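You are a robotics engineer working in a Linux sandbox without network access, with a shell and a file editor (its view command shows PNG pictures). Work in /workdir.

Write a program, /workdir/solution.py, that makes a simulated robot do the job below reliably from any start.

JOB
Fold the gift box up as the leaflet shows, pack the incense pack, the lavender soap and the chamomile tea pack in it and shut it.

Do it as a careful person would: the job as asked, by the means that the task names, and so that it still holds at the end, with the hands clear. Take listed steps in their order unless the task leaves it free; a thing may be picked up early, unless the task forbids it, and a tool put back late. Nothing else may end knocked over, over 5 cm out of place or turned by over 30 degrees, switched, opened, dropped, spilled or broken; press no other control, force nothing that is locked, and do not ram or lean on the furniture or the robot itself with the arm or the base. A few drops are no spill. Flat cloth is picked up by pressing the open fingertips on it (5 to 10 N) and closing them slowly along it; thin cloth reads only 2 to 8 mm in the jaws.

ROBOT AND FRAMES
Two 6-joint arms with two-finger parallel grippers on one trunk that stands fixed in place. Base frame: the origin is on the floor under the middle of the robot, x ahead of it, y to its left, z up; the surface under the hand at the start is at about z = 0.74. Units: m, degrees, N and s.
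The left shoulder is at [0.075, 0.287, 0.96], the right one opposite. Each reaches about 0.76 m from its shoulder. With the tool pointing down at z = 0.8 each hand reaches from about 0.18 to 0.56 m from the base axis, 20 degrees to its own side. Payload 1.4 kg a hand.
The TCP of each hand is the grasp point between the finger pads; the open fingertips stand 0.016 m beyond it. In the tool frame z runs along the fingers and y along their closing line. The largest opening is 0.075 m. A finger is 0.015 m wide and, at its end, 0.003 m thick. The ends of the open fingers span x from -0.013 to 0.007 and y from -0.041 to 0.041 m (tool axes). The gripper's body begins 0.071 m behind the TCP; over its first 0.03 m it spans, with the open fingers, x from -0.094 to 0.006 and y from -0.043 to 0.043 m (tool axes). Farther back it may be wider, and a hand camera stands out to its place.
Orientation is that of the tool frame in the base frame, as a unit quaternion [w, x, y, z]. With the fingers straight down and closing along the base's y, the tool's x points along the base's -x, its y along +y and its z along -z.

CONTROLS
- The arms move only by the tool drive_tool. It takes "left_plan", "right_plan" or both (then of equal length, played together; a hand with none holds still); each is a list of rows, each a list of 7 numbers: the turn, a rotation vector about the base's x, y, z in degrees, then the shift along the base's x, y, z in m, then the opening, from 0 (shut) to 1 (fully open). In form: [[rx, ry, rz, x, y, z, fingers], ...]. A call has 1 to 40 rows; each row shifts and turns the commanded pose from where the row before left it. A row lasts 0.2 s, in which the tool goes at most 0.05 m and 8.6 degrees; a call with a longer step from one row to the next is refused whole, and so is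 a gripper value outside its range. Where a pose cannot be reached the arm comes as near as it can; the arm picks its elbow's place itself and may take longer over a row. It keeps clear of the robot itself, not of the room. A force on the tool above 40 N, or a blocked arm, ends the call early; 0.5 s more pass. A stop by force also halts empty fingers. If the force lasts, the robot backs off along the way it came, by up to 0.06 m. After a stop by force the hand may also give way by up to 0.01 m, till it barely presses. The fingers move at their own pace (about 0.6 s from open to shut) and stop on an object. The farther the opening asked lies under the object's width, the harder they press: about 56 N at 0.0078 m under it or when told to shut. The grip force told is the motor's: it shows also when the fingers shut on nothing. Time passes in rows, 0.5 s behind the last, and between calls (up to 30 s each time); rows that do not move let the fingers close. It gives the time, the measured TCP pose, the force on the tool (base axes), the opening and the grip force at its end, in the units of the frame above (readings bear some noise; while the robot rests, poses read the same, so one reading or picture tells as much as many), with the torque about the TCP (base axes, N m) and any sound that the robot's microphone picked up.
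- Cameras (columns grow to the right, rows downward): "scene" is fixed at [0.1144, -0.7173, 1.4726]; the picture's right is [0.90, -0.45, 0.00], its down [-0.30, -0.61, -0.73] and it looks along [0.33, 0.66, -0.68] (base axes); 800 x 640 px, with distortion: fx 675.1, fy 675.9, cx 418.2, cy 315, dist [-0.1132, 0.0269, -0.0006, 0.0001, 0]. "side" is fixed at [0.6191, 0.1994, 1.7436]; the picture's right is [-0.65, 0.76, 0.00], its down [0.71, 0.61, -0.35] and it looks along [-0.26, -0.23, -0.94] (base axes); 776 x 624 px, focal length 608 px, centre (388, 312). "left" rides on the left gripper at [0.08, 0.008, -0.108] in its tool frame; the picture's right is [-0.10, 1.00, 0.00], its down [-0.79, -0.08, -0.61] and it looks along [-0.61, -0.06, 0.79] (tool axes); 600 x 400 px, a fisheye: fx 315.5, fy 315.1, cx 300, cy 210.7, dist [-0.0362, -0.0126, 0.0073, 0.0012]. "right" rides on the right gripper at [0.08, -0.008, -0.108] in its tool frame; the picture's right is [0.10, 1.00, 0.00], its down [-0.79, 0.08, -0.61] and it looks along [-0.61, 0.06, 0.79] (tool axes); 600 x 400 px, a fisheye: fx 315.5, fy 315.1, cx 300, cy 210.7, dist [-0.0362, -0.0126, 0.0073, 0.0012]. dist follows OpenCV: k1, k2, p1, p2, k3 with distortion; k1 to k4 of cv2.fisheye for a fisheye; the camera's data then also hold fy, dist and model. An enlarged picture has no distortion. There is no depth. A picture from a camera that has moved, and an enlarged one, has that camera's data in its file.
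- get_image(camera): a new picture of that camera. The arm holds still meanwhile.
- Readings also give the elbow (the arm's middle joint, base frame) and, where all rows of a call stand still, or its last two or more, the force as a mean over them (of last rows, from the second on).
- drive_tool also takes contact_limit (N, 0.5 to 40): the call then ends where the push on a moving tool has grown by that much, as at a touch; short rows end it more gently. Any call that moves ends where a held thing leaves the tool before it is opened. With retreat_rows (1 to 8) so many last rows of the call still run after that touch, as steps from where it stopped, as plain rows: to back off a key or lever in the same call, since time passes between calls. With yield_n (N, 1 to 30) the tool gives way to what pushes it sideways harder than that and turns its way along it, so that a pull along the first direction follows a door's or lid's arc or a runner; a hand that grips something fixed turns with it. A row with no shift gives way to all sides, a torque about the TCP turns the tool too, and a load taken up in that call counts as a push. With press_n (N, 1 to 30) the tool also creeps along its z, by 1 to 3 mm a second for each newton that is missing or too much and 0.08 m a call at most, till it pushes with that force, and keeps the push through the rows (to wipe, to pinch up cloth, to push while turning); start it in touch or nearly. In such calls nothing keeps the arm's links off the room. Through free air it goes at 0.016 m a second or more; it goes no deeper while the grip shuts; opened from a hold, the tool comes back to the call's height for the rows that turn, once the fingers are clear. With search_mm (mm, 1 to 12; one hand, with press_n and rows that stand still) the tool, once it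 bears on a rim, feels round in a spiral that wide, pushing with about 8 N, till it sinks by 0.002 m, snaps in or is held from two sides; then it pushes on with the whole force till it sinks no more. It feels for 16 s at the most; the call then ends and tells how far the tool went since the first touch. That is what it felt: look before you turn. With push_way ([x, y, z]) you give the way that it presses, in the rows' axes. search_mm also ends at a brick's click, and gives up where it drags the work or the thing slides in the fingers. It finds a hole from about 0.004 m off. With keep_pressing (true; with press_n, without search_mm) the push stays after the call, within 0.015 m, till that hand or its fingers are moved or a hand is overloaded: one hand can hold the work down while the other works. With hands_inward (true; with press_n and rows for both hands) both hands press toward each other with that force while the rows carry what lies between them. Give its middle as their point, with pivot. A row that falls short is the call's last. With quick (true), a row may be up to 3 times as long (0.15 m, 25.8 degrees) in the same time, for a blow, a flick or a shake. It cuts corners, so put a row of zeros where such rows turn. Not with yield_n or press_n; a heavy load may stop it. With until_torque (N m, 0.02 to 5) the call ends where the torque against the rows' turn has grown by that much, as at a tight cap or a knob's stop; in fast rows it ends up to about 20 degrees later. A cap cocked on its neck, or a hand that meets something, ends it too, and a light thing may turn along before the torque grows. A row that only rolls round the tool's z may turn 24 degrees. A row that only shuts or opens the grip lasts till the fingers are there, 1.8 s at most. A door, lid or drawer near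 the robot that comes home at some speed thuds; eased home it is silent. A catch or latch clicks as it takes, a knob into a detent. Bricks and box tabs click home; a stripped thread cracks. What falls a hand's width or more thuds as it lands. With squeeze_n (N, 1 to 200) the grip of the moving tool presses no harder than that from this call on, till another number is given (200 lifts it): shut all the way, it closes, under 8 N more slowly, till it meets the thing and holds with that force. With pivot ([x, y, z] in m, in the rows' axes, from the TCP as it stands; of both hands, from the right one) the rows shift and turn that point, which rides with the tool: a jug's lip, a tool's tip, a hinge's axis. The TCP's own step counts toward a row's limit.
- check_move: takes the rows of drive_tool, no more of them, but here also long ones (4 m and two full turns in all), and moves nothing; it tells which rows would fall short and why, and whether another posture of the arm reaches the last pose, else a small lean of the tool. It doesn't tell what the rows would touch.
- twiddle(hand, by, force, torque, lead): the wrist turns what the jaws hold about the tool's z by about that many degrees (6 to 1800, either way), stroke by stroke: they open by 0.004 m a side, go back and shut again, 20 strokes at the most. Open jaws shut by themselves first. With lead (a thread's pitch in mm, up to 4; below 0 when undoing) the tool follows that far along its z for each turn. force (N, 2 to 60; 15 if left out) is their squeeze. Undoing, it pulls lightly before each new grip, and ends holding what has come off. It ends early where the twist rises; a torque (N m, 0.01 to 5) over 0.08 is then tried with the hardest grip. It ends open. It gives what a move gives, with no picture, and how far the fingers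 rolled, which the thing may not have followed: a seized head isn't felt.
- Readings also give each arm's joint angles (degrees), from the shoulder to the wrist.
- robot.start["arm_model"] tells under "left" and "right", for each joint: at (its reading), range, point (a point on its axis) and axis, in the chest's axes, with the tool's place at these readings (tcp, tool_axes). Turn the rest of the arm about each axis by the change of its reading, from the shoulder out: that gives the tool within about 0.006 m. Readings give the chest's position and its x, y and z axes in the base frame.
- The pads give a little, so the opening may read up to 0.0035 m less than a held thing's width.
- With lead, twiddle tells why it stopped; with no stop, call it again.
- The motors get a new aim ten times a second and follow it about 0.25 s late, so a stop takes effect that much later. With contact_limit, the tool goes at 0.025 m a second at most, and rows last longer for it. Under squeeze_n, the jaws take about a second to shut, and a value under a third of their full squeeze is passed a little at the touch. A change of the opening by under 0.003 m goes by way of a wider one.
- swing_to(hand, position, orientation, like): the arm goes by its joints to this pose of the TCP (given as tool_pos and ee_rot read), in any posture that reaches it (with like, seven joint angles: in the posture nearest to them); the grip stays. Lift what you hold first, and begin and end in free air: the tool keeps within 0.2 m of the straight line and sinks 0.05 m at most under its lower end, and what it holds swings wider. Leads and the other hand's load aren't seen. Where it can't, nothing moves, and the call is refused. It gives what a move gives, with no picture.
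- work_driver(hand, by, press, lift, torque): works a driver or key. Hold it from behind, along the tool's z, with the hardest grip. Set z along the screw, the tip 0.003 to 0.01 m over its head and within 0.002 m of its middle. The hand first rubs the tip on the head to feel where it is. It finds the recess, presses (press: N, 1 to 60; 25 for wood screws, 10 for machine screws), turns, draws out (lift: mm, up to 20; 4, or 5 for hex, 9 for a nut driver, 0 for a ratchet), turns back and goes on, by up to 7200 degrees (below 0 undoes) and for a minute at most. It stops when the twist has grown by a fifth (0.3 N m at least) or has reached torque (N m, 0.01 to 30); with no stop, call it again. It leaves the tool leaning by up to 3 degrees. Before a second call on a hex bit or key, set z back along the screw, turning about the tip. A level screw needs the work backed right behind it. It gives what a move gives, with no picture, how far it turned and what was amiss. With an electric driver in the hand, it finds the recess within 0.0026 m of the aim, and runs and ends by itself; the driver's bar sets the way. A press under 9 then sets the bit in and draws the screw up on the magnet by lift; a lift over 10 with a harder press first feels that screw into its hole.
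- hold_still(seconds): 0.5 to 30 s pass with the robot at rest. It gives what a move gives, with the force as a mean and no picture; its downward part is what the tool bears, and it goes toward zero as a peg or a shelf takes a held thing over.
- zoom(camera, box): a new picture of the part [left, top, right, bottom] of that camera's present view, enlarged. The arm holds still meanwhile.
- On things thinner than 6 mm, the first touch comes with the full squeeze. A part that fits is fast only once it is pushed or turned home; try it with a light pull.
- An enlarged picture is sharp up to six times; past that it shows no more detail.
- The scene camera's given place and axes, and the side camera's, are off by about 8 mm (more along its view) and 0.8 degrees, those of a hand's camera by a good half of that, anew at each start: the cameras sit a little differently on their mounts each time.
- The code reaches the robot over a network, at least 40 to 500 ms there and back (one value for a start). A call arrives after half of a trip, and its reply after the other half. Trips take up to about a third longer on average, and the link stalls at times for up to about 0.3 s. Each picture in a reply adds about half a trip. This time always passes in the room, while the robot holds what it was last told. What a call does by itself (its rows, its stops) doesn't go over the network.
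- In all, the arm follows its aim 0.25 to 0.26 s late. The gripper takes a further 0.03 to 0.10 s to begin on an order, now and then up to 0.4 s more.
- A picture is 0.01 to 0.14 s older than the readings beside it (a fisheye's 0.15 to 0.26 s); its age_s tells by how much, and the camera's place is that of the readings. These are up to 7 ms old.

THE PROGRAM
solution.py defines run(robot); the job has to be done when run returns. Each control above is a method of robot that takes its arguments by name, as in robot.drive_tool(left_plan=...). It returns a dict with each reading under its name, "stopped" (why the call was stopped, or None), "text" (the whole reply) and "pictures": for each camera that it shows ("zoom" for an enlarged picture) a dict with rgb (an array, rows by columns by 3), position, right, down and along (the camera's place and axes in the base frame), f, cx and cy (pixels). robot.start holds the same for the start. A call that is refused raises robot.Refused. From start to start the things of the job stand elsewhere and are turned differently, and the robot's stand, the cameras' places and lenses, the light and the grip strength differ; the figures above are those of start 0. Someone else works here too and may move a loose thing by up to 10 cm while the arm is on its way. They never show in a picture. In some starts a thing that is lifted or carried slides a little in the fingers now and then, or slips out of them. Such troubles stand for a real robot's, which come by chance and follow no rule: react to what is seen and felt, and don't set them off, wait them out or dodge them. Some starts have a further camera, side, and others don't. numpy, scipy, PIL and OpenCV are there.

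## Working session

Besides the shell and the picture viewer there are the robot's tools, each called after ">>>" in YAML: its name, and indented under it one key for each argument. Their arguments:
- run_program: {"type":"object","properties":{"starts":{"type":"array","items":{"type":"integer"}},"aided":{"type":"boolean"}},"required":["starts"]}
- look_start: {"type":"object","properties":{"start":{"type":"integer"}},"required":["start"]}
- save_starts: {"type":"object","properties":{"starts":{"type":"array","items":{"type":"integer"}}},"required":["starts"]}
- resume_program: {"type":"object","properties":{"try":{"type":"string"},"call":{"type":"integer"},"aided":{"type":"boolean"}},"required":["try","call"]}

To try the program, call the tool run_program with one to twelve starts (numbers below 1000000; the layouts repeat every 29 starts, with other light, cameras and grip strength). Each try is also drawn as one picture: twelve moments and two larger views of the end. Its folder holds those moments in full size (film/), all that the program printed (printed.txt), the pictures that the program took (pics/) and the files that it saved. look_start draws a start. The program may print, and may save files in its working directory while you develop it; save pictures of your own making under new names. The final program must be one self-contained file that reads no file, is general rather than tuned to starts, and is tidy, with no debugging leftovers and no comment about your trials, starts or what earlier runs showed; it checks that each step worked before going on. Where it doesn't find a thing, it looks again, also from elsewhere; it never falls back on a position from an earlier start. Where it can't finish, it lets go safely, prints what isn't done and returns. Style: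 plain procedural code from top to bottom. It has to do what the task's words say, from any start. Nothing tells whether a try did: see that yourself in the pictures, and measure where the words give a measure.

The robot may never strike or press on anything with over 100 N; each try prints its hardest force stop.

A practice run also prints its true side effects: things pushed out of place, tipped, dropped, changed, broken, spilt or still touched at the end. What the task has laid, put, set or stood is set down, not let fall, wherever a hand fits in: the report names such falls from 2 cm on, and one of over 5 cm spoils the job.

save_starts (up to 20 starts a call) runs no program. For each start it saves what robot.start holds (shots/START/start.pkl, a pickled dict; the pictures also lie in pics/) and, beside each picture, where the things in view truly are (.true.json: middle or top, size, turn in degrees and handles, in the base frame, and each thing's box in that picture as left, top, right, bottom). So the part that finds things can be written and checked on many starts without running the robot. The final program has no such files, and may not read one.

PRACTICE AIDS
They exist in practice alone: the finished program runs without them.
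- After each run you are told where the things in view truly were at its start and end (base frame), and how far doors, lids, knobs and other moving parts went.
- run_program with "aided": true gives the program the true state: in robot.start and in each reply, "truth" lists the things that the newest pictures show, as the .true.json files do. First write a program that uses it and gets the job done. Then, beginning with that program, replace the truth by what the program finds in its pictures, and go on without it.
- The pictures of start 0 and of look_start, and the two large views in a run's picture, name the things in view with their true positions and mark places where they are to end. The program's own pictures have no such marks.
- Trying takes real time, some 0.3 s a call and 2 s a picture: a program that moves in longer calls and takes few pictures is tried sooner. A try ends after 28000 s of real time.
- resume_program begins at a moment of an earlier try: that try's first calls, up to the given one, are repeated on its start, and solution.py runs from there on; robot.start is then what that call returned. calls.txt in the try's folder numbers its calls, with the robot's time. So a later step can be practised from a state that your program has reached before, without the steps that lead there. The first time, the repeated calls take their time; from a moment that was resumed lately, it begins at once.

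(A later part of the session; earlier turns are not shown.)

```bash
cd /workdir; cat src/base.py src/d2.py
```

```text
import cv2
import numpy as np
from scipy.optimize import least_squares
from scipy.spatial.transform import Rotation

TABLE = 740.0
CARD = 2.8
X, Y, Z = np.eye(3)


def turn(vector):
    """Rotation matrix of a rotation vector in degrees."""
    return Rotation.from_rotvec(np.radians(vector)).as_matrix()


def turn_of(R):
    return np.degrees(Rotation.from_matrix(R).as_rotvec())


def unit(v):
    return v / np.linalg.norm(v, axis=-1, keepdims=True)


def both_halves(half):
    """Outline of a panel that is symmetric in X, from its half at X > 0."""
    return half + [(-x, y) for x, y in half[::-1]]


# name: (parent, point on the crease, axis about which it folds up, outline in the flat blank)
PANELS = {
    'floor': (None, (0, 0), Z, both_halves([(91.6, -81.5), (91.6, 81.5)])),
    'front': ('floor', (0, -81.5), -X, both_halves([(93, -131), (93, -81.5)])),
    'top': ('front', (0, -129.6), -X, both_halves([(89, -136.5), (89, -129.6)])),
    'inner': ('top', (0, -136.5), -X, both_halves([(86.3, -183.3), (89, -136.5)])),
    'back': ('floor', (0, 81.5), X, both_halves([(91.4, 81.5), (91.4, 130.8)])),
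    'lid': ('back', (0, 129.6), X, both_halves([(88.2, 129.6), (88.2, 284)])),
    'flap': ('lid', (0, 282.5), X, both_halves([(82.5, 282.5), (71, 324)])),
}
for s, tag in ((1, '+'), (-1, '-')):
    for name, parent, point, axis, outline in (
            ('side', 'floor', (91.6, 0), -s * Y, [(91.6, -79), (139.8, -79), (139.8, 79), (91.6, 79)]),
            ('ear', 'side' + tag, (0, -78.3), -X, [(95, -78.3), (95, -138.7), (128.2, -138.7), (138, -118), (138, -78.3)]),
            ('rear', 'side' + tag, (0, 78.3), X, [(95, 78.3), (138, 78.3), (138, 114.5), (128.1, 134.4), (95, 134.4)]),
            ('tab', 'inner', (0, 0), Z, [(33, -183.3), (33, -186.3), (68, -186.3), (68, -183.3)]),
            ('wing', 'lid', (87.2, 0), -s * Y, [(87.2, 136.5), (96, 138.4), (103.6, 143.2), (116.6, 159.4), (127.5, 180.5), (127.5, 262), (87.2, 277)])):
        PANELS[name + tag] = (parent, (s * point[0], point[1]), axis, [(s * x, y) for x, y in outline][::s])


def panel_frames(angles):
    """For each panel (R, t), which carry a point of the flat blank to its place in the box frame."""
    frames = {None: (np.eye(3), np.array([0, 0, CARD / 2]))}
    for name, (parent, point, axis, _) in PANELS.items():
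        R, t = frames[parent]
        fold = turn(axis * angles[name]) if angles.get(name) else np.eye(3)
        point = np.array([*point, 0.0])
        frames[name] = (R @ fold, t + R @ (point - fold @ point))
    return frames


def project(cam, P):
    """Pixels of points given in the camera's own axes."""
    x, y, z = P.T
    if cam.get('model') == 'fisheye':
        r = np.hypot(x, y) + 1e-9
        t = np.arctan2(r, z)
        k = np.polyval([*cam['dist'][::-1], 1], np.minimum(t * t, 2)) * t / r
        x, y = k * x, k * y
    else:
        x, y = x / np.maximum(z, 1), y / np.maximum(z, 1)
        if 'dist' in cam:
            k1, k2, p1, p2, k3 = cam['dist']
            r2 = np.minimum(x * x + y * y, 1.2)
            k = 1 + k1 * r2 + k2 * r2 ** 2 + k3 * r2 ** 3
            x, y = x * k + 2 * p1 * x * y + p2 * (r2 + 2 * x * x), y * k + p1 * (r2 + 2 * y * y) + 2 * p2 * x * y
    return np.stack([cam['f'] * x + cam['cx'], cam.get('fy', cam['f']) * y + cam['cy']], -1)


def camera_pose(cam):
    A = Rotation.from_matrix(np.array([cam['right'], cam['down'], cam['along']]).T).as_matrix()
    return np.array(cam['position']) * 1000, A


def tool_pose(reply, hand):
    w, x, y, z = reply[hand + '_ee_rot']
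    return np.array(reply[hand + '_tool_pos']) * 1000, Rotation.from_quat([x, y, z, w]).as_matrix()


def sample(image, uv):
    uv = uv.astype(np.float32)
    return cv2.remap(image, uv[..., 0], uv[..., 1], cv2.INTER_LINEAR, borderMode=cv2.BORDER_REPLICATE)

import pickle
np.set_printoptions(suppress=True,precision=1,linewidth=200)
HANDS=('left','right')
CMD={}; GR={}; FIX={}; MOUNT={}; ST={}; ANG={}
SH={'left side':'side-','right side':'side+','left front ear':'ear-','right front ear':'ear+','left back ear':'rear-','right back ear':'rear+','front wall':'front','wall top':'top','inner wall':'inner','back wall':'back','lid':'lid','left lid wing':'wing-','right lid wing':'wing+','lid flap':'flap'}
TRUE={}
def truth(r):
    T={t['name']:t for t in r.get('truth',[])}; s=''
    if 'gift box' in T and 'yaw' in T['gift box']:
        b=T['gift box']; ST['tb']=b; s=f"box {[round(v*1000) for v in b['centre']]} y{b['yaw']:.0f} t{b['tilt']} "
    now={v:T['gift box '+k]['now'] for k,v in SH.items() if 'gift box '+k in T}
    ch={k:v for k,v in now.items() if abs(v-TRUE.get(k,0))>.7}; TRUE.update(ch); ST['now']=now
    return s+' '.join(f"{k}{v:.1f}" for k,v in ch.items())
def setbox():
    b=ST['tb']; ST['o']=np.array(b['centre'][:2]+[.74])*1000; ST['B']=turn([0,0,b['yaw']])
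def W(p): return ST['o']+ST['B']@np.array(p,float)
def ori(yaw,pitch=0,roll=0):
    """box frame. yaw: direction of tool +x (camera side); pitch>0: fingers point toward tool +x; roll>0: toward tool +y"""
    return turn([0,0,yaw])@np.diag([1.,-1,-1])@turn([0,pitch,0])@turn([-roll,0,0])
def tip(p,R,f=0,g=0,x=0,z=16,w=None):
    """pose (box frame) that puts the pad's end of finger f at p; g: opening mm"""
    return np.array(p,float)-R@np.array([x,f*(g if w is None else w)/2,z]),R,g
def inbox(h,r=None):
    p,R=tool_pose(r or ST['r'],h); dp,dR=FIX[h]
    return ST['B'].T@(p+dp-ST['o']),ST['B'].T@dR@R
def between(a,b,v,w):
    d=b[0]-a[0]; rv=turn_of(b[1]@a[1].T)
    n=int(max(1,np.ceil(np.linalg.norm(d)/v-1e-6),np.ceil(np.linalg.norm(rv)/w-1e-6)))
    return [(a[0]+d*f,turn(rv*f)@a[1],a[2]+(b[2]-a[2])*f if b[2]>0 else 0) for f in np.arange(1,n+1)/n]
def path_for(h,wps,v,w):
    path=[(*CMD[h],GR[h])]; dp,dR=FIX[h]
    for wp in wps:
        if isinstance(wp,int): path+=[path[-1]]*wp
        elif isinstance(wp,float): path+=[(*path[-1][:2],wp)]
        else: path+=between(path[-1],(W(wp[0])-dp,dR.T@ST['B']@wp[1],wp[2]),v,w)
    return path[1:]
class Abort(Exception): pass
def go(left=None,right=None,v=30,w=7,tag=None,soft=False,**kw):
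    robot=ST['robot']; plans={}; bad=False; lost=0
    for h,wps in(('left',left),('right',right)):
        if wps is not None: plans[h]=path_for(h,wps if isinstance(wps,list) else [wps],v,w)
    while any(plans.values()):
        n=min(40,max(map(len,plans.values()))); rows={}
        for h,P in plans.items():
            P+=[P[-1] if P else (*CMD[h],GR[h])]*(n-len(P)); Q=[(*CMD[h],GR[h])]+P[:n]
            rows[h+'_plan']=[[float(x) for x in (*turn_of(b[1]@a[1].T),*(b[0]-a[0])/1000,np.clip(b[2]/75,0,1))] for a,b in zip(Q,Q[1:])]
        r=robot.drive_tool(**rows,**kw)
        short=[l for l in r['text'].split('\n') if 'reach' in l]
        if r['stopped'] and 'left the tool' in r['stopped'] and lost<4:
            lost+=1; k=int(r['stopped'].split('row ')[1].split()[0].rstrip(':,'))-1; print('  lost',k,n)
            for h,P in plans.items():
                CMD[h]=tool_pose(r,h); GR[h]=P[k][2]; plans[h]=between((*CMD[h],GR[h]),P[k],30,7)+P[k+1:]
            continue
        for h,P in plans.items(): CMD[h]=P[n-1][:2]; GR[h]=P[n-1][2]; plans[h]=P[n:]
        if r['stopped'] or short:
            print('STOPPED',r['stopped'],[l[:5]+l[l.find('('):] for l in short]); bad=True
            for h in plans:
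                if r['stopped'] or any(l.startswith(h) for l in short): CMD[h]=tool_pose(r,h)
            break
        for l in r['text'].split('\n'):
            if not l.startswith(('time_s','left_','right_','chest','left joints','right joints')): print('  >>',l)
    ST['r']=r; ST['n']=ST.get('n',0)+1
    t=truth(r) if tag or bad else ''
    if tag or bad:
        s=f"{tag or '':7s}"; Bt=ST['B'].T
        for h in plans:
            pp,RR=tool_pose(r,h); p,R=inbox(h); wd=r[h+'_grip_width']*1000
            s+=f" {h[0]} e{(Bt@(pp-CMD[h][0])).round()} a{np.linalg.norm(turn_of(RR@CMD[h][1].T)):.0f} F{(Bt@np.array(r[h+'_force'])).round()} T{(Bt@np.array(r[h+'_ft_torque'])*100).round()} w{wd:.1f} g{r[h+'_gripper_force']:.0f} tip{(p+16*R[:,2]).round()}".replace('. ',' ').replace('.]',']').replace('  ',' ')
        print(s,'|',t)
    if bad and not soft: raise Abort()
    return r
def cmdbox(h):
    dp,dR=FIX[h]; return ST['B'].T@(CMD[h][0]+dp-ST['o']),ST['B'].T@dR@CMD[h][1]
def settle(h,pose,tol=.7,n=3):
    """corrects the command until the reading is at the pose"""
    p,R,g=pose; q,Q=cmdbox(h)
    for _ in range(n):
        a,A=inbox(h); d=p-a; t=turn_of(R@A.T)
        if np.linalg.norm(d)<tol and np.linalg.norm(t)<1: break
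        q=q+d; Q=turn(t)@Q; go(**{h:[(q,Q,g),1]})
    return q-p,Q@R.T
def calib(h):
    r=ST['robot'].get_image(camera=h); c,A,k=calibrate_mount(r['pictures'][h],ST['r'],h); MOUNT[h]=(c,A); print('mount',h,c,round(k,2))
def see(h,free={},move=False,slack=(8,3),reaches=(20,10,5,3),tries=[{}],quiet=False):
    """look with the hand camera; corrects FIX (and with move the box's place)"""
    r=ST['robot'].get_image(camera=h); cam=r['pictures'][h]; c,A=MOUNT[h]; cam['hidden']=own_hand(cam,MOUNT[h],ST['r'][h+'_grip_width']*1000)
    p,R=inbox(h); f=max((fit_view(cam,p+R@c,R@A,{**ANG,**t},free,(*slack,p),reaches) for t in tries),key=lambda f: f['good'] if f else 0)
    ST.setdefault('log',[]).append(dict(h=h,cam={k:v for k,v in cam.items() if k not in('brown','soft')},p=p,R=R,mount=MOUNT[h],ang=dict(ANG),free=free,slack=slack,reaches=reaches,true=dict(TRUE),tb=ST['tb'],read={k:v for k,v in ST['r'].items() if k.startswith(h)},fit={k:v for k,v in (f or {}).items() if k!='debug'}))
    if f is None or f['good']<15: print('see failed',f and f['good']); return None
    R1=f['A']@A.T; p1=f['eye']-R1@c; pr,Rr=tool_pose(ST['r'],h); ANG.update(f['angles'])
    if move:
        yaw=turn_of(R1@R.T)[2]; pb=W(p); ST['B']=ST['B']@turn([0,0,-yaw]); ST['o'][:2]=(pb-ST['B']@p1)[:2]
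    FIX[h]=(W(p1)-pr,ST['B']@R1@Rr.T)
    if not quiet: print(f" see {h[0]} {f['good']}/{f['seen']} rms{f['rms']:.2f} d{(p1-p).round()} t{turn_of(R1@R.T).round()}",*[f'{n}{ANG[n]:.1f}({TRUE.get(n,0):.0f})' for n in free])
    return f
def zoom(h,box=(170,100,420,260)): ST['robot'].zoom(camera=h,box=list(box))
def look(cam,p,half=150):
    c=ST['cams'][cam]; e,A=camera_pose(c); d=(W(p)-e)@A; u,v=project(c,d[None])[0]; k=c['f']*half/d[2]; H,Wd=c['rgb'].shape[:2]
    return ST['robot'].zoom(camera=cam,box=[int(max(0,u-k)),int(max(0,v-.8*k)),int(min(Wd,u+k)),int(min(H,v+.8*k))])
def init(robot):
    s=robot.start; ST['robot']=robot; ST['cams']=s.get('pictures',{}); ST['r']=s
    for h in HANDS: CMD[h]=tool_pose(s,h); GR[h]=min(75,s[h+'_grip_width']*1000); FIX[h]=(np.zeros(3),np.eye(3))
    truth(s); setbox()
def resumed(**mounts):
    for h in HANDS:
        y=8 if h=='left' else -8; k=.1*y/8
        MOUNT[h]=(np.array(mounts.get(h,(80,y,-108.))),Rotation.from_matrix(np.array([[-k*.99,.995,0],[-.788,-k*.78,-.611],[-.608,-k*.6,.791]]).T).as_matrix())
    ANG.update(TRUE)
def run(robot):
    init(robot)
    try: main()
    except Abort: print('ABORT')
    finally: pickle.dump(ST.get('log',[]),open('log.pkl','wb'))
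def rest(h): return (ST['B'].T@(np.array([270,330 if h=='left' else -330,980.])-ST['o']),ST['B'].T@ori(180),75)

OFF={h:np.zeros(3) for h in HANDS}
def track(gain=.7,limit=30,tag=None,keep=False,v=12,**ways):
    """follows the waypoints with the reading, not with the command"""
    if not keep:
        for h in ways: OFF[h]=np.zeros(3)
    n=len(next(iter(ways.values())))
    for k in range(n):
        r=go(**{h:[(w[k][0]+OFF[h],*w[k][1:]),1] for h,w in ways.items()},v=v,tag=tag if k==n-1 else None)
        for h,w in ways.items():
            o=OFF[h]+gain*(w[k][0]-inbox(h)[0]); OFF[h]=o*min(1,limit/(np.linalg.norm(o)+1e-9))
    return r
def wait(t,tag='wait'):
    r=ST['robot'].hold_still(seconds=float(t)); ST['r']=r; print(tag,truth(r))
```

```bash
cd /workdir; cat src/steps.py src/g8.py
```

```text
DRY=False
def earpinch(h,s=1):
    R=ori(90-5*s); f=-s; g=43; p=(92.9*s,-139.2)
    P=tip([*p,20],R,f,g); go(**{h:[tip([*p,60],R,f,g),P,2]}); see(h,quiet=True,move=True)
    for dx,dy in((0,0),(-1,-1),(1,-1),(-2,-2)):
        x,y=p[0]+dx*s,p[1]+dy
        P=tip([x,y,8],R,f,g); settle(h,P); see(h,slack=(3,1.5),reaches=(8,4,3),quiet=True); d,D=settle(h,tip([x,y,4.5],R,f,g),tol=.5); R1=D@R
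        go(**{h:[tip(d+[x,y,-6],R1,f,g),2]},v=4,tag='down')
        q,Q=inbox(h)
        if (q+16*Q[:,2])[2]<1.8: break
        go(**{h:[tip(d+[x,y,9],R1,f,g),1]},v=6)
    r=go(**{h:[0.,3]},tag='pinch'); w=r[h+'_grip_width']*1000 if not DRY else 32
    if not 25<w<40: raise Abort()
    return w
def about(pose,point,rv,shift=(0,0,0),g=None):
    T=turn(rv); point=np.array(point,float); return point+T@(pose[0]-point)+shift,T@pose[1],pose[2] if g is None else g
def carry(h,x,y,yaw,lift=6):
    p,R=cmdbox(h); q,Q=inbox(h); go(**{h:[(q+[0,0,lift],R,0)]}); ST['o'][:2]=x,y; ST['B']=turn([0,0,yaw])
    go(**{h:[(q+[0,0,lift],R,0),1,(p,R,0),2]},v=12,w=3,tag='carry')
def lean(s,t,R): return turn([0,-s*t,0])@R
def side_pose(s,a,R0,y,r,g=0,off=0,dz=0,tilt=None):
    c,n=np.cos(np.radians(a)),np.sin(np.radians(a))
    return tip([s*(91.6+r*c-off*n),y,1.4+r*n+off*c+dz],lean(s,a-90 if tilt is None else tilt,R0),0,g)
def first_roll(h='right',s=1,top=55):
    P=(*cmdbox(h),0); w=ST['r'][h+'_grip_width']*1000 if not DRY else 32.
    go(**{h:[about(P,[93,0,-4],[0,-s*a,0],[0,0,-4]) for a in np.linspace(0,top,5)[1:]]+[2]},tag='roll')
    go(**{h:[w+8.,2]},tag='open'); q,Q=cmdbox(h)
    go(**{h:[(q+[0,-15,18],Q,w+8),(q+[0,-35,25],Q,w+8),tip([110,-190,70],ori(90,0,30),g=50),tip([30,-230,140],ori(150),g=60)]},tag='off')

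def hold(name,xy,heading,up,ang,g=0,off=0):
    z=turn([0,0,heading])@X; y=up*Z; R,t=panel_frames(ang)[name]
    return tip(R@np.array([*xy,off])+t,R@np.array([np.cross(y,z),y,z]).T,0,g)
def shifted(P,d,g=None): return P[0]+d,P[1],P[2] if g is None else g
def back(P,d,g=None): return shifted(P,-d*P[1][:,2],g)

FINGERS=np.array([(x,k*np.interp(z,[-33,-11,16],[15,6.5,2.3]),z) for z in np.arange(16,-33,-1.5) for k in(1,-1) for x in np.linspace(6.5,np.interp(z,[-33,-11,16],[-58,-34,-5.5]),6)])
def touch(name,xy,ang,R,low=2.5,gap=0):
    """pose of the shut hand that touches the panel's outer face, its tip beside xy"""
    F,t=panel_frames({**ANG,**ang})[name]; P=(FINGERS-16*Z)@R.T@F+[*xy,0]; c=np.array(PANELS[name][3]); e=np.roll(c,-1,0)-c; d=P[:,None,:2]-c
    over=(e[:,0]*d[...,1]-e[:,1]*d[...,0]>=0).all(1)
    p=F@[*xy,-1.4-gap-P[over,2].max()]+t-16*R[:,2]; p[2]+=max(0,low-(p+FINGERS@R.T)[:,2].min())
    return p,R,0
OWN={'left':1,'right':-1}
def holder_ori(h): return ori(180,-15,-25*OWN[h])
def sink(h,p,force): return force*((W(p)[:2]-[60,300*OWN[h]])**2).sum()/1.05e5
def holder(h,x,y,force=13):
    depth=min(28,sink(h,[x,y,0],force))-4; R=holder_ori(h); go(**{h:[tip([x,y,70],R),tip([x,y,12],R)]},v=25); go(**{h:[tip([x,y,-depth],R),1]},v=8,tag='hold')
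def unhold(h):
    p,R=inbox(h); go(**{h:[(p+[0,0,5],holder_ori(h),0),(p+[0,0,80],holder_ori(h),0)]},v=15)
def side_ori(h,s,incl,pitch=35): return turn([0,s*(90-incl),0])@ori(90*OWN[h],-pitch)
def on_side(h,s,a,r,g=0,dz=0,y=35):
    return tip([s*(91.6+r*np.cos(np.radians(a))),y*OWN[h],1.4+r*np.sin(np.radians(a))+dz],side_ori(h,s,a,25),0,g)
def pinch_side(h,s,y=35):
    n='side'+'+-'[s<0]; a=np.radians(ANG[n]); ex,ez=48*np.cos(a),48*np.sin(a)+1.4; z0=max(6,ez-29); xi=(z0-2.8)/np.tan(a); g=min(75,abs(ex-xi)+26)
    R=side_ori(h,s,90,25); P=lambda x,z,g: tip([s*(91.6+x),y*OWN[h],z],R,0,g); xc=(ex+xi)/2; z1=z0+49.4-ez
    go(**{h:[P(xc,60,g),P(xc,z0+8,g),1]},v=15); track(**{h:[P(xc,z0,g)]*2})
    go(**{h:[P(xc*(1-f)-3*f,z0+(z1-z0)*f,max(1,(g-26)*(1-f))) for f in np.linspace(0,1,6)]+[0.,3]},tag='vpinch')
    w=ST['r'][h+'_grip_width']*1000
    if not DRY and not 1<w<5: raise Abort()
    return z1-1.4
def place(x,y,yaw): ST['o'][:2]=x,y; ST['B']=turn([0,0,yaw])
def fold_side(h,s,goal,end):
    n='side'+'+-'[s<0]
    for k in range(4):
        go(**{h:[shifted(on_side(h,s,90,75,60),[5*s,0,0]),2]})
        see(h,free={'side+':3,'side-':3,n:8},move=True,slack=(12,4),tries=[{n:ANG[n]+d} for d in(-12,0,12)])
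        if ANG[n]>82: return
        top=110 if ANG[n]<45 else 150
        r=pinch_side(h,s); place(*goal); dz=-sink(h,[s*90,0,0],4)
        go(**{h:[on_side(h,s,90,r,0,4),1,on_side(h,s,90,r,0,dz),2]},v=10,w=3,tag='set'); q,Q=inbox(h); r=(q+16*Q[:,2])[2]-1.4 if not DRY else r
        go(**{h:[on_side(h,s,a,r,0,dz) for a in np.linspace(90,top,7)[1:]]+[2]},w=5,tag=f'to{top}'); wait(3 if top<150 else 10)
        a=max(.6*top,78)
        go(**{h:[on_side(h,s,b,r,0,dz/2) for b in np.linspace(top,a,5)[1:]]+[on_side(h,s,a,r,0,3)]},w=6); place(*end)
        go(**{h:[on_side(h,s,a,r,0,3),1,on_side(h,s,a,r,0,-2),1,50.,2,on_side(h,s,90,60,50)]},v=12,w=3,tag='rel'); ANG[n]=.58*top
def ear_roll(h,s):
    w=earpinch(h,s); P=(*cmdbox(h),0)
    go(**{h:[about(P,[93*s,0,-4],[0,-a*s,0]) for a in(18,36,54)]},w=4,tag='roll')
    wait(6)
    go(**{h:[w+8.,2]},tag='open'); q,Q=cmdbox(h)
    go(**{h:[(q+[0,-15,18],Q,w+8),(q+[0,-35,25],Q,w+8),tip([100*s,-190,70],ori(90,0,30*s),g=50)]},tag='off'); ANG['side'+'+-'[s<0]]=28
def drag(x,y,yaw,force=6,free={}):
    R=ori(180,-10); at=lambda h,z: tip([0,20+85*OWN[h],z],R); G=np.array([x,y,740.])
    for _ in range(4):
        o,B=ST['o'].copy(),ST['B']; t=turn_of(turn([0,0,yaw])@B.T); ways={h:[] for h in HANDS}; D={h:4-sink(h,[0,20+85*OWN[h],0],force) for h in HANDS}
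        if np.linalg.norm(G-o)<8 and abs(t[2])<3: break
        go(**{h:[at(h,70),at(h,12)] for h in HANDS}); go(**{h:[at(h,D[h]),1] for h in HANDS},v=8)
        for f in np.linspace(0,1,4)[1:]:
            for h in HANDS: ways[h].append(about(at(h,D[h]),[0,0,0],t*f,B.T@(G-o)*f*1.25+14*unit(B.T@(G-o))))
        go(**{h:ways[h]+[2] for h in HANDS},v=10,w=3); ST['o'],ST['B']=G.copy(),turn([0,0,yaw])
        go(**{h:[(inbox(h)[0]+[0,0,5],R,0),at(h,80),1] for h in HANDS},v=15)
        see('right',move=True,slack=(20,6),reaches=(40,20,10,5,3),free=free,quiet=True); print('dragged',truth(ST['r']))
def stepA():
    go(**{h:[tip([0,75*OWN[h],90],holder_ori(h),g=75),2] for h in HANDS})
    for h in HANDS: calib(h); see(h)
    drag(330,-100,11)
    go(left=rest('left'),right=[tip([60,-120,110],ori(120),g=60)])
    ear_roll('right',1); ear_roll('right',-1)
    go(right=[tip([-20,-200,130],ori(150),g=60),rest('right')])
def stepB():
    go(left=tip([60,120,130],ori(120,-15),g=60)); fold_side('left',1,(352,-100,12),(365,-90,10))
    go(left=shifted(on_side('left',1,90,110,60),[-60,0,0])); fold_side('left',-1,(338,-100,12),(372,-65,5))
def ear_push(h,n,top=125,dwell=4):
    s=1 if n[-1]=='+' else -1; e=-1 if n[0]=='e' else 1; R=side_ori(h,s,90,20)
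    P=lambda a,gap=0: touch(n,(s*(91.6+29),e*(78.3+33)),{n:a},R,gap=gap)
    go(**{h:[shifted(P(0,10),[0,0,70]),shifted(P(0,10),[0,0,35]),2]}); see(h,free={'side+':3,'side-':3},slack=(8,3))
    track(**{h:[P(0,10)]+[P(a) for a in np.linspace(20,top,6)]},tag=n); wait(dwell)
    go(**{h:[P(top-30),P(top*.55,6),shifted(P(top*.55,6),[0,0,50])]},v=15,tag='rel'); ANG[n]=top*.57
def stepC():
    go(left=[tip([0,45,90],holder_ori('left'),g=60),2]); see('left',free={'side+':3,'side-':3},move=True); holder('left',0,45,8)
    go(right=tip([-60,-150,120],ori(230,-15)))
    ear_push('right','ear-'); ear_push('right','ear+'); unhold('left')
    go(left=tip([0,150,120],ori(130,-15)),right=tip([40,-120,120],holder_ori('right')))
    go(right=[tip([0,-20,90],holder_ori('right')),1]); holder('right',0,-20,8)
    ear_push('left','rear-'); ear_push('left','rear+'); unhold('right')
def main():
    stepA(); stepB(); stepC(); look('scene',[0,0,20],220)
```

```bash
cd /workdir; cat src/vis.py; cat tools/dry.py tools/opt2.py tools/v.sh; cat src/arm.py tools/col.py
```

```text
# ---------------------------------------------------------------- seeing

def finger_outline(side, width, reach=1.0):
    """Points round the tip of one finger, as the hand camera sees it against the background (tool axes)."""
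    corners = np.array([(-20, 0, 2.6), (-5.5, 0, 16), (6.5, 0, 16), (6.5, 2.3, 16), (6.5, 6.0, -5)])
    P = np.vstack([np.linspace(a, b, n, endpoint=False) for a, b, n in zip(corners, corners[1:], (14, 12, 4, 24))])
    return P * [1, side, 1] + [0, side * (width / 2 + 0.7), 0]


def calibrate_mount(cam, reply, hand):
    """The hand camera's true place and axes on the tool, from where the open fingertips show in its picture."""
    (c, A), (p, R) = camera_pose(cam), tool_pose(reply, hand)
    c, A = R.T @ (c - p), R.T @ A
    light = np.log(cv2.GaussianBlur(cam['rgb'].astype(np.float32).sum(2), (0, 0), 0.6) + 30)
    steps = np.arange(-16, 16.1, 0.25)
    shifts = np.stack(np.meshgrid(steps, steps), -1).reshape(-1, 1, 2)
    tips, seen, contrast = [], [], []
    for side in (1, -1):
        P = finger_outline(side, reply[hand + '_grip_width'] * 1000)
        uv = project(cam, (P - c) @ A)
        out = unit(np.gradient(uv, axis=0))[:, ::-1] * [side, -side]
        score = np.minimum(sample(light, uv + shifts + out) - sample(light, uv + shifts - out), 0.8).mean(1)
        tips.append(P[22:34].mean(0))
        seen.append(project(cam, (tips[-1][None] - c) @ A)[0] + shifts[score.argmax(), 0])
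        contrast.append(score.max())

    def misfit(x):
        return np.r_[(project(cam, (tips - c - x[:3]) @ turn(x[3:]) @ A) - seen).ravel() / 0.3, x[:3] / 4, x[3:] / 0.3]
    x = least_squares(misfit, np.zeros(6)).x
    return c + x[:3], turn(-x[3:]) @ A, min(contrast)


def edge_points(spacing=6.0):
    """Points along the cut edges of the blank: their panel, place, direction and outward normal."""
    rows = []
    for k, (_, _, _, outline) in enumerate(PANELS.values()):
        for a, b in zip(np.array(outline), np.roll(outline, -1, 0)):
            d = unit(b - a)
            n = max(1, int(np.linalg.norm(b - a) / spacing))
            for f in (np.arange(n) + 0.5) / n:
                point, out = a + f * (b - a), np.array([d[1], -d[0]])
                if not any(cv2.pointPolygonTest(np.float32(other[3]), tuple(point + 0.5 * out), False) > 0 for other in PANELS.values()):
                    rows.append([k, *point, 0, *d, 0, *out, 0])
    rows = np.array(rows)
    return rows[:, 0].astype(int), rows[:, 1:4], rows[:, 4:7], rows[:, 7:10]


EDGE_PANEL, EDGE_POINT, EDGE_ALONG, EDGE_OUT = edge_points()


def stacked(frames):
    return np.array([frames[n][0] for n in PANELS]), np.array([frames[n][1] for n in PANELS])


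def panels_on_rays(frames, eye, P, skip):
    """Whether a panel lies in front of each point P, and whether one lies behind it, as seen from the eye."""
    before, behind = np.zeros((2, len(P)), bool)
    for k, (name, (_, _, _, outline)) in enumerate(PANELS.items()):
        R, t = frames[name]
        a, b = (eye - t) @ R, (P - t) @ R
        corners = np.array(outline)
        sides = np.roll(corners, -1, 0) - corners
        for level in (-CARD / 2, CARD / 2):
            f = (a[2] - level) / (a[2] - b[:, 2] + 1e-9)
            d = (a + f[:, None] * (b - a))[:, None, :2] - corners
            hit = (sides[:, 0] * d[..., 1] - sides[:, 1] * d[..., 0] >= 0).all(1) & (skip != k) & (f > 0)
            before |= hit & (f < 1)
            behind |= hit & (f >= 1)
    return before, behind


def visible_edges(cam, eye, A, angles):
    """The edge points that the camera sees: index, place in the flat blank, pixel, outward direction, card behind."""
    frames = panel_frames(angles)
    Rs, ts = stacked(frames)
    R, t = Rs[EDGE_PANEL], ts[EDGE_PANEL]
    view = np.einsum('nji,nj->ni', R, eye - t) - EDGE_POINT
    flat = EDGE_POINT + np.sign(view[:, 2:]) * Z * CARD / 2
    P = np.einsum('nij,nj->ni', R, flat) + t
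    away = unit(np.cross(EDGE_ALONG, view))
    away *= np.sign((away * EDGE_OUT).sum(1))[:, None]
    away = np.einsum('nij,nj->ni', R, away)
    uv = project(cam, (P - eye) @ A)
    along = project(cam, (P + np.einsum('nij,nj->ni', R, EDGE_ALONG) - eye) @ A) - uv
    out = unit(along)[:, ::-1] * [1, -1]
    out *= np.sign(((project(cam, (P + away - eye) @ A) - uv) * out).sum(1))[:, None]
    hidden, _ = panels_on_rays(frames, eye, P - 0.7 * away, EDGE_PANEL)
    crowded = np.logical_or(*panels_on_rays(frames, eye, P + 1.2 * away, EDGE_PANEL))
    height, width = cam['rgb'].shape[:2]
    keep = ~hidden & ((P - eye) @ A[:, 2] > 20) & (uv > 4).all(1) & (uv < [width - 5, height - 5]).all(1)
    return np.nonzero(keep)[0], flat[keep], uv[keep], out[keep], crowded[keep]


def brownness(cam):
    """About 1 on card, about -1 on the cloth, and near 0 on whatever is grey or dark."""
    rgb = cv2.GaussianBlur(cam['rgb'].astype(np.float32), (0, 0), 0.7)
    r, g, b = np.moveaxis(rgb, 2, 0)
    return np.clip((r - g) / (r + g + 25) / 0.13, -1.5, 1.5), rgb


def find_edges(cam, uv, out, crowded, reach):
    """How far along `out` the picture shows each edge, and how plainly."""
    if 'brown' not in cam:
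        cam['brown'], cam['soft'] = brownness(cam)
    steps = np.arange(-reach - 3, reach + 3.1, 0.5)
    line = uv[:, None] + steps[:, None] * out[:, None]
    brown, rgb = sample(cam['brown'], line), sample(cam['soft'], line)
    inside, outside = brown[:, :-12], brown[:, 12:]
    dark = 0.6 - rgb[:, 9:-3, 0] / (rgb[:, :-12, 0] + 1)
    plain = np.clip(np.minimum(inside - 0.2, np.maximum(-outside - 0.1, dark)) * 4, 0, 1)
    red = rgb[..., 0] - rgb[..., 1]
    slope = (red[:, 5:-7] - red[:, 7:-5]) / (rgb[:, :-12, 0] + 20)
    if 'hidden' in cam:
        plain *= sample(cam['hidden'], line)[:, 6:-6] == 0
    score = slope * plain * (~crowded[:, None] | (reach < 6)) * np.exp(-0.5 * (steps[6:-6] / reach) ** 2)
    k = np.clip(score.argmax(1), 1, score.shape[1] - 2)
    a, b, c = (slope[np.arange(len(k)), k + j] for j in (-1, 0, 1))
    fine = np.clip((a - c) / (2 * (a - 2 * b + c) - 1e-9), -1, 1)
    return steps[6:-6][k] + fine / 2, np.clip(score.max(1) / 0.04, 0, 1)


def own_hand(cam, mount, width):
    """The pixels that the camera's own hand hides."""
    c, A = mount
    mask = np.zeros(cam['rgb'].shape[:2], np.uint8)
    for side in (1, -1):
        for part in ([(6.5, 0, 16), (-5.5, 0, 16), (6.5, 3, 16), (6.5, 7, -11), (-34, 0, -11), (-34, 7, -11)],
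                     [(6.5, 0, -11), (6.5, 7, -11), (-34, 0, -11), (-58, 0, -33), (6.5, 16, -33), (6.5, 0, -33)],
                     [(6.5, 0, -33), (6.5, 16, -33), (-58, 0, -33), (-98, 0, -45), (6.5, 26, -58), (-98, 26, -58), (6.5, 0, -76)]):
            P = np.array(part) * [1, side, 1] + [0, side * width / 2, 0]
            cv2.fillConvexPoly(mask, cv2.convexHull(project(cam, (P - c) @ A).astype(np.int32)), 1)
    body = np.array([(x, y, z) for x in (6, -94) for y in (-62, -30, 0, 30, 62) for z in (-60, -90)])
    cv2.fillConvexPoly(mask, cv2.convexHull(project(cam, (body - c) @ A).astype(np.int32)), 1)
    return cv2.dilate(mask, np.ones((9, 9), np.uint8))


def fit_view(cam, eye, A, angles, free, slack, reaches=(20, 10, 5, 3)):
    """Fits the camera's pose in the box frame, and the creases in `free` (name: expected error), to the picture.
    slack: expected error of the pose, as a shift (mm) and a turn (degrees) about the point slack[2]."""
    names = list(free)
    sigma = np.r_[slack[0], slack[0], min(slack[0], 3), min(slack[1], 2), min(slack[1], 2), slack[1], [free[n] for n in names]]
    x = np.zeros(len(sigma))

    def state(x):
        R = turn(x[3:6])
        return R @ (eye - slack[2]) + slack[2] + x[:3], R @ A, {**angles, **{n: angles.get(n, 0) + v for n, v in zip(names, x[6:])}}
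    for reach in reaches:
        index, flat, uv, out, crowded = visible_edges(cam, *state(x))
        if len(index) < 10:
            return None
        offset, weight = find_edges(cam, uv, out, crowded, reach)
        goal = (uv * out).sum(1) + offset

        def misfit(x):
            e, B, a = state(x)
            Rs, ts = stacked(panel_frames(a))
            P = np.einsum('nij,nj->ni', Rs[EDGE_PANEL[index]], flat) + ts[EDGE_PANEL[index]]
            return (project(cam, (P - e) @ B) * out).sum(1) - goal
        J = np.array([misfit(x + d) - misfit(x - d) for d in np.eye(len(x)) * 0.05]).T / 0.1
        for scale in np.geomspace(reach, max(reach / 8, 0.5), 6):
            r = misfit(x)
            w = weight / (1 + (r / scale) ** 2) ** 2 / (2 + scale ** 2)
            H = J.T @ (J * w[:, None]) + np.diag(sigma ** -2.0)
            x = x - np.linalg.solve(H, J.T @ (w * r) + x / sigma ** 2)
    r = misfit(x)
    good = (weight > 0.5) & (abs(r) < 1.2)
    spread = np.sqrt(np.diag(np.linalg.inv(H)))
    e, B, a = state(x)
    return dict(eye=e, A=B, angles=a, spread=spread, good=int(good.sum()), seen=int((weight > 0.5).sum()), rms=float(np.sqrt((r[good] ** 2).mean())) if good.any() else 9,
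                debug=(uv, out, offset, weight, crowded, index, r))
import sys,pickle,json,glob,io,contextlib
sys.path.insert(0,'/workdir/tools')
from col import *
s=int(sys.argv[1]); d=pickle.load(open(f'/workdir/shots/{s}/start.pkl','rb'))
d['truth']=json.load(open(f'/workdir/shots/{s}/pics/000_scene.true.json'))['things']
if len(sys.argv)>2:
    b=d['truth'][0]; b['centre']=[float(sys.argv[2]),float(sys.argv[3]),.741]; b['yaw']=float(sys.argv[4])
out=sys.stdout
class Fake:
    class Refused(Exception): pass
    start=d; n=0
    def __init__(s):
        s.P={h:[np.array(d[h+'_tool_pos']),Rot.from_quat(np.array(d[h+'_ee_rot'])[[1,2,3,0]]).as_matrix(),1.] for h in SG}
    def reply(s):
        r=dict(d); r['text']='time_s'; r['stopped']=None
        for h,(p,R,g) in s.P.items():
            r[h+'_tool_pos']=list(p); r[h+'_ee_rot']=list(Rot.from_matrix(R).as_quat()[[3,0,1,2]]); r[h+'_grip_width']=g*.075
        return r
    def drive_tool(s,**kw):
        s.n+=1; n=len(kw.get('left_plan',kw.get('right_plan'))); wa=(1,);wp=(1,);wj=(999,);wt=(1,)
        for i in range(n):
            A={}
            for h in SG:
                P=s.P[h]
                if h+'_plan' in kw:
                    r=kw[h+'_plan'][i]; P[0]=P[0]+r[3:6]; P[1]=Rot.from_rotvec(np.radians(r[:3])).as_matrix()@P[1]; P[2]=r[6]
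                p=P[0].copy(); low=min((p+P[1]@[x,y*P[2],.016])[2] for x in(.0065,-.0055) for y in(.0375,-.0375)); p[2]+=max(0,.74-low)
                q,m=aik(h,p,P[1]); wj=min(wj,(round(m),h,i,q.round().tolist())); A[h]=placed(h,q,P[2]*.075,2)
                wp=min(wp,dist(A[h],PLATE)+(h,i))
                wt=min(wt,min(((a.V@R.T+p)[:,2].min()-.74,a.name,h,i) for a,p,R in A[h] if a.name[0]!='f' or a.name[-1] in'23'))
            wa=min(wa,dist(A['left'],A['right'])+(i,))
        msg=''
        if wj[0]<5: msg+=f' joints {wj}'
        if wa[0]<.018: msg+=f' arms {wa[0]*1000:.0f} {wa[1:]}'
        if wp[0]<.012: msg+=f' plate {wp[0]*1000:.0f} {wp[1:]}'
        if wt[0]<.006: msg+=f' table {wt[0]*1000:.0f} {wt[1:]}'
        if msg: print('call',s.n,'after',buf.getvalue().strip().split('\n')[-1][:8],msg,file=out)
        return s.reply()
    def __getattr__(s,k):
        def f(**kw):
            s.n+=1; return s.reply()
        return f
ns={}; exec(open('/workdir/solution.py').read(),ns); buf=io.StringIO()
ns['see']=lambda *a,**k: ns['ANG'].update(k['tries'][len(k['tries'])//2]) if 'tries' in k else None; ns['calib']=lambda h: None; ns['DRY']=True; ns['look']=lambda *a,**k: None
with contextlib.redirect_stdout(buf): ns['run'](Fake())
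print('dry ok',buf.getvalue()[-6:])
import sys,itertools; sys.path.insert(0,'/workdir/tools')
from col import *
for f in('base','vis','d2','steps'): exec(open(f'/workdir/src/{f}.py').read())
def world(pose,box):
    B=turn([0,0,box[2]]); return (np.array([box[0],box[1],740.])+B@pose[0])/1000,B@pose[1],pose[2]/1000
def jm(h,pose,box):
    p,R,g=world(pose,box); return aik(h,p,R)[1]
def parts(h,pose,box):
    p,R,g=world(pose,box); return placed(h,aik(h,p,R)[0],g,2)
def plate(h,pose,box): return dist(parts(h,pose,box),PLATE)[0]*1000
def table(h,pose,box): return min((a.V@R.T+p)[:,2].min()-.74 for a,p,R in parts(h,pose,box) if a.name[0]!='f' or a.name[-1] in'23')*1000
def apart(pl,pr,box): return dist(parts('left',pl,box),parts('right',pr,box))[0]*1000
def best(name,f,grid,n=6):
    res=[]
    for b in itertools.product(*grid):
        r=f(*b)
        if r is not None: res.append((round(min(r)),b,np.round(r).astype(int).tolist()))
    res.sort(key=lambda t:-t[0]); print(name); [print('  ',r) for r in res[:n]]
def blank_pts(ang):
    F=panel_frames(ang); return np.vstack([np.c_[np.array(o),np.zeros(len(o))]@F[n][0].T+F[n][1] for n,(_,_,_,o) in PANELS.items()])
def blank_clear(P,box):
    Q=P@turn([0,0,box[2]]).T+[box[0],box[1],0]; hi=Q[:,2]>55
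    return (Q[hi,0].min()-155 if hi.any() else 99),555-Q[:,0].max()
#!/bin/bash
# tools/v.sh COLS W [sed-range]: montage of the newest run's pictures -> v/a.jpg
d=$(ls -d runs/* | tail -1)
python3 tools/mont.py v/a.jpg $1 $2 $(ls $d/pics/*.png | grep -v /000_ | sed -n "${3:-1,\$}p")
import numpy as np
from scipy.spatial.transform import Rotation as Rot
def Rz(a): c,s=np.cos(a),np.sin(a); return np.array([[c,-s,0],[s,c,0],[0,0,1.]])
def Ry(a): c,s=np.cos(a),np.sin(a); return np.array([[c,0,s],[0,1.,0],[-s,0,c]])
def Rx(a): c,s=np.cos(a),np.sin(a); return np.array([[1.,0,0],[0,c,-s],[0,s,c]])
SG={'left':1,'right':-1}
LO=np.array([-148,-88,2,-88,2,-118.]);HI=np.array([173,118,175,88,178,118.])
DOWN=np.diag([-1.,1,-1])
def frames(h,q):
    """link frames (origin,R); at q=[0,0,90,90,90,0] all R=I (tool: DOWN)"""
    s=SG[h]; a=np.radians(np.array(q)-[0,0,90,90,90,0])
    R1=Rz(-s*a[0]); p1=np.array([.06,.3*s,.96])
    R2=R1@Ry(a[1]); p2=p1+R1@[.02,0,0]
    R3=R2@Ry(a[2]); p3=p2+R2@[0,0,.264]
    R4=R3@Ry(a[3]); p4=p3+R3@[.245,0,.06]
    R5=R4@Rx(s*a[4]); p5=p4+R4@[0,0,-.074]
    R6=R5@Rz(s*a[5]); p6=p5+R6@[-.044,0,-.1663]
    return [(p1,R1),(p2,R2),(p3,R3),(p4,R4),(p5,R5),(p6,R6@DOWN)]
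def aik(h,p,R):
    s=SG[h]; w=p-R@np.array([.044,0,.1663])
    d=w-[.06,.3*s,.96]; a0=np.arctan2(d[1],d[0]); R1=Rz(a0)
    z=R1.T@R[:,2]
    pit=np.arctan2(-z[0],-z[2]); a4=np.arcsin(np.clip(z[1],-1,1))
    e=R1.T@d-[.02,0,0]-Ry(pit)@[0,0,-.074]
    l1,l2=.264,np.hypot(.245,.06); r=np.hypot(e[0],e[2])
    c=(r*r-l1*l1-l2*l2)/(2*l1*l2); out=max(0,r-(l1+l2))
    b=np.arccos(np.clip(c,-1,1))
    a1=np.arctan2(e[0],e[2])-np.arctan2(l2*np.sin(b),l1+l2*np.cos(b))
    a2=b-np.arctan2(.245,.06)
    a3=pit-a1-a2
    M=(R1@Ry(pit)@Rx(a4)).T@R@DOWN
    a5=np.arctan2(M[1,0],M[0,0])
    q=np.degrees([-s*a0,a1,a2,a3,s*a4,s*a5])+[0,0,90,90,90,0]
    marg=min((q-LO).min(),(HI-q).min(),np.degrees(b)-12)
    return q,marg-out*1000
import numpy as np,sys
sys.path.insert(0,'/workdir/tools')
from geo import *
class Part:
    def __init__(s,P,name,step=.012):
        H=ConvexHull(P); eq=np.unique(H.equations.round(5),axis=0); s.eq=eq; s.name=name; s.V=P[H.vertices]
        E=set()
        for i,t in enumerate(H.simplices):
            for k in range(3):
                if np.abs(H.equations[i]-H.equations[H.neighbors[i,k]]).max()>1e-4: E.add(tuple(sorted((t[(k+1)%3],t[(k+2)%3]))))
        pts=[s.V]
        for a,b in E:
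            n=int(np.linalg.norm(P[a]-P[b])/step)
            if n: pts.append(P[a]+np.arange(1,n+1)[:,None]/(n+1)*(P[b]-P[a]))
        s.P=np.vstack(pts); s.c=s.V.mean(0); s.r=np.linalg.norm(s.V-s.c,axis=1).max()
LN=['','up','fore','wr','roll','hand','f+','f-']
PARTS=[[Part(P,f'{LN[i]}{j}') for j,P in enumerate(L)] for i,L in enumerate(LINK+[finger(1,0),finger(-1,0)])]
def placed(h,q,w,first=1):
    F=frames(h,q); p,R=F[-1]; F=F+[(p+R[:,1]*w/2,R),(p-R[:,1]*w/2,R)]
    return [(a,p,R) for (p,R),L in list(zip(F,PARTS))[first:] for a in L]
def pd(A,B):
    def one(A,B):
        a,p,R=A;b,q,S=B
        P=(a.P@R.T+p-q)@S
        return (P@b.eq[:,:3].T+b.eq[:,3]).max(1).min()
    return min(one(A,B),one(B,A))
def dist(LA,LB,cap=.06):
    best=(cap,'','')
    ca=np.array([p+R@a.c for a,p,R in LA]);cb=np.array([p+R@a.c for a,p,R in LB])
    lb=np.linalg.norm(ca[:,None]-cb[None],axis=2)-np.array([a.r for a,_,_ in LA])[:,None]-np.array([a.r for a,_,_ in LB])[None]
    for k in np.argsort(lb.ravel()):
        a,b=divmod(k,len(LB))
        if lb[a,b]>best[0]: break
        d=pd(LA[a],LB[b])
        if d<best[0]: best=(d,LA[a][0].name,LB[b][0].name)
    return best
PLATE=[(Part(box([-150,155],[-400,400],[740,875]),'plate',.03),np.zeros(3),np.eye(3))]
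```

```bash
cd /workdir; cat runs/044_start5/printed.txt; ls runs/044_start5 runs/044_start5/film runs/044_start5/pics; ls start0/pics
```

```text
mount left [  78.3    6.7 -109.1] 0.46
 see l 129/129 rms0.25 d[1. 1. 1.] t[ 0. -2. -2.]
mount right [  77.5   -5.6 -105.2] 0.53
 see r 157/159 rms0.26 d[ 1. -2.  3.] t[ 2. -2.  5.]
dragged box [341, -89, 742] y8 t0 
dragged box [335, -96, 741] y8 t0 
down    r e[1 1 8] a1 F[-0 1 4] T[-8 -9 -3] w43.4 g0 tip[ 116 -142  0] | box [335, -96, 741] y8 t0 
pinch   r e[2 1 8] a1 F[-1 0 2] T[-8 -4 0] w31.8 g58 tip[ 116 -142  -0] | box [338, -97, 742] y9 t0 
roll    r e[6 2 8] a3 F[1 1 6] T[ 45 29 -22] w31.7 g57 tip[ 115 -140  19] | box [337, -101, 741] y12 t0 side+54.9 ear+1.7
wait box [337, -101, 741] y12 t0 
open    r e[ 8 3 11] a3 F[0 0 2] T[ 6 11 -6] w39.7 g0 tip[ 117 -139  22] | box [338, -101, 742] y12 t0 side+28.9
off     r e[ 0 1 -1] a0 F[ 1 -0 0] T[4 4 0] w49.8 g0 tip[ 100 -189  69] | box [337, -102, 742] y12 t0 
down    r e[1 1 8] a0 F[-2 -1 14] T[-15 -27 -5] w42.5 g0 tip[-113 -141  1] | box [337, -102, 742] y12 t0 
pinch   r e[1 1 8] a0 F[-2 -1 12] T[-13 -3  2] w32.5 g58 tip[-113 -141  1] | box [336, -103, 742] y12 t0 
roll    r e[-0 1 9] a1 F[-2 -1 3] T[ -4 -14 -3] w32.5 g57 tip[-108 -141  20] | box [341, -102, 743] y11 t0 side-54.1 ear--3.4 front-1.3 inner1.0
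wait box [341, -102, 742] y11 t0 
open    r e[-2 1 13] a2 F[-0 -1 3] T[-3 -3 -1] w39.9 g0 tip[-111 -141  24] | box [338, -103, 742] y11 t0 side-29.1 ear--0.1
off     r e[1 0 1] a1 F[ 1 -1 -1] T[-4 1 -2] w50.4 g0 tip[ -99 -190  71] | box [338, -103, 742] y10 t0 
 see l 101/104 rms0.48 d[-6. -0. -2.] t[ 0. -0.  2.] side+31.5(29) side-29.4(29)
vpinch  l e[ 1 -0 -4] a0 F[ 1 -1 -1] T[-1 0 -4] w0.0 g44 tip[89 35 25] | box [304, -113, 741] y12 t0 side+22.9 ear+0.9 front0.1
ABORT
runs/044_start5:
calls.txt
film
film.png
log.pkl
pics
printed.txt
solution.py

runs/044_start5/film:
00_0s.png
01_11s.png
02_17s.png
03_30s.png
04_35s.png
05_48s.png
06_55s.png
07_70s.png
08_76s.png
09_94s.png
10_100s.png
11_109s.png

runs/044_start5/pics:
000_left.json
000_left.png
000_right.json
000_right.png
000_scene.json
000_scene.png
000_side.json
000_side.png
002_left.json
002_left.png
003_left.json
003_left.png
005_right.json
005_right.png
006_right.json
006_right.png
013_right.json
013_right.png
019_right.json
019_right.png
023_right.json
023_right.png
028_right.json
028_right.png
043_right.json
043_right.png
047_right.json
047_right.png
065_left.json
065_left.png
000_left.json
000_left.png
000_right.json
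000_right.png
000_scene.json
000_scene.png
000_side.json
000_side.png
```

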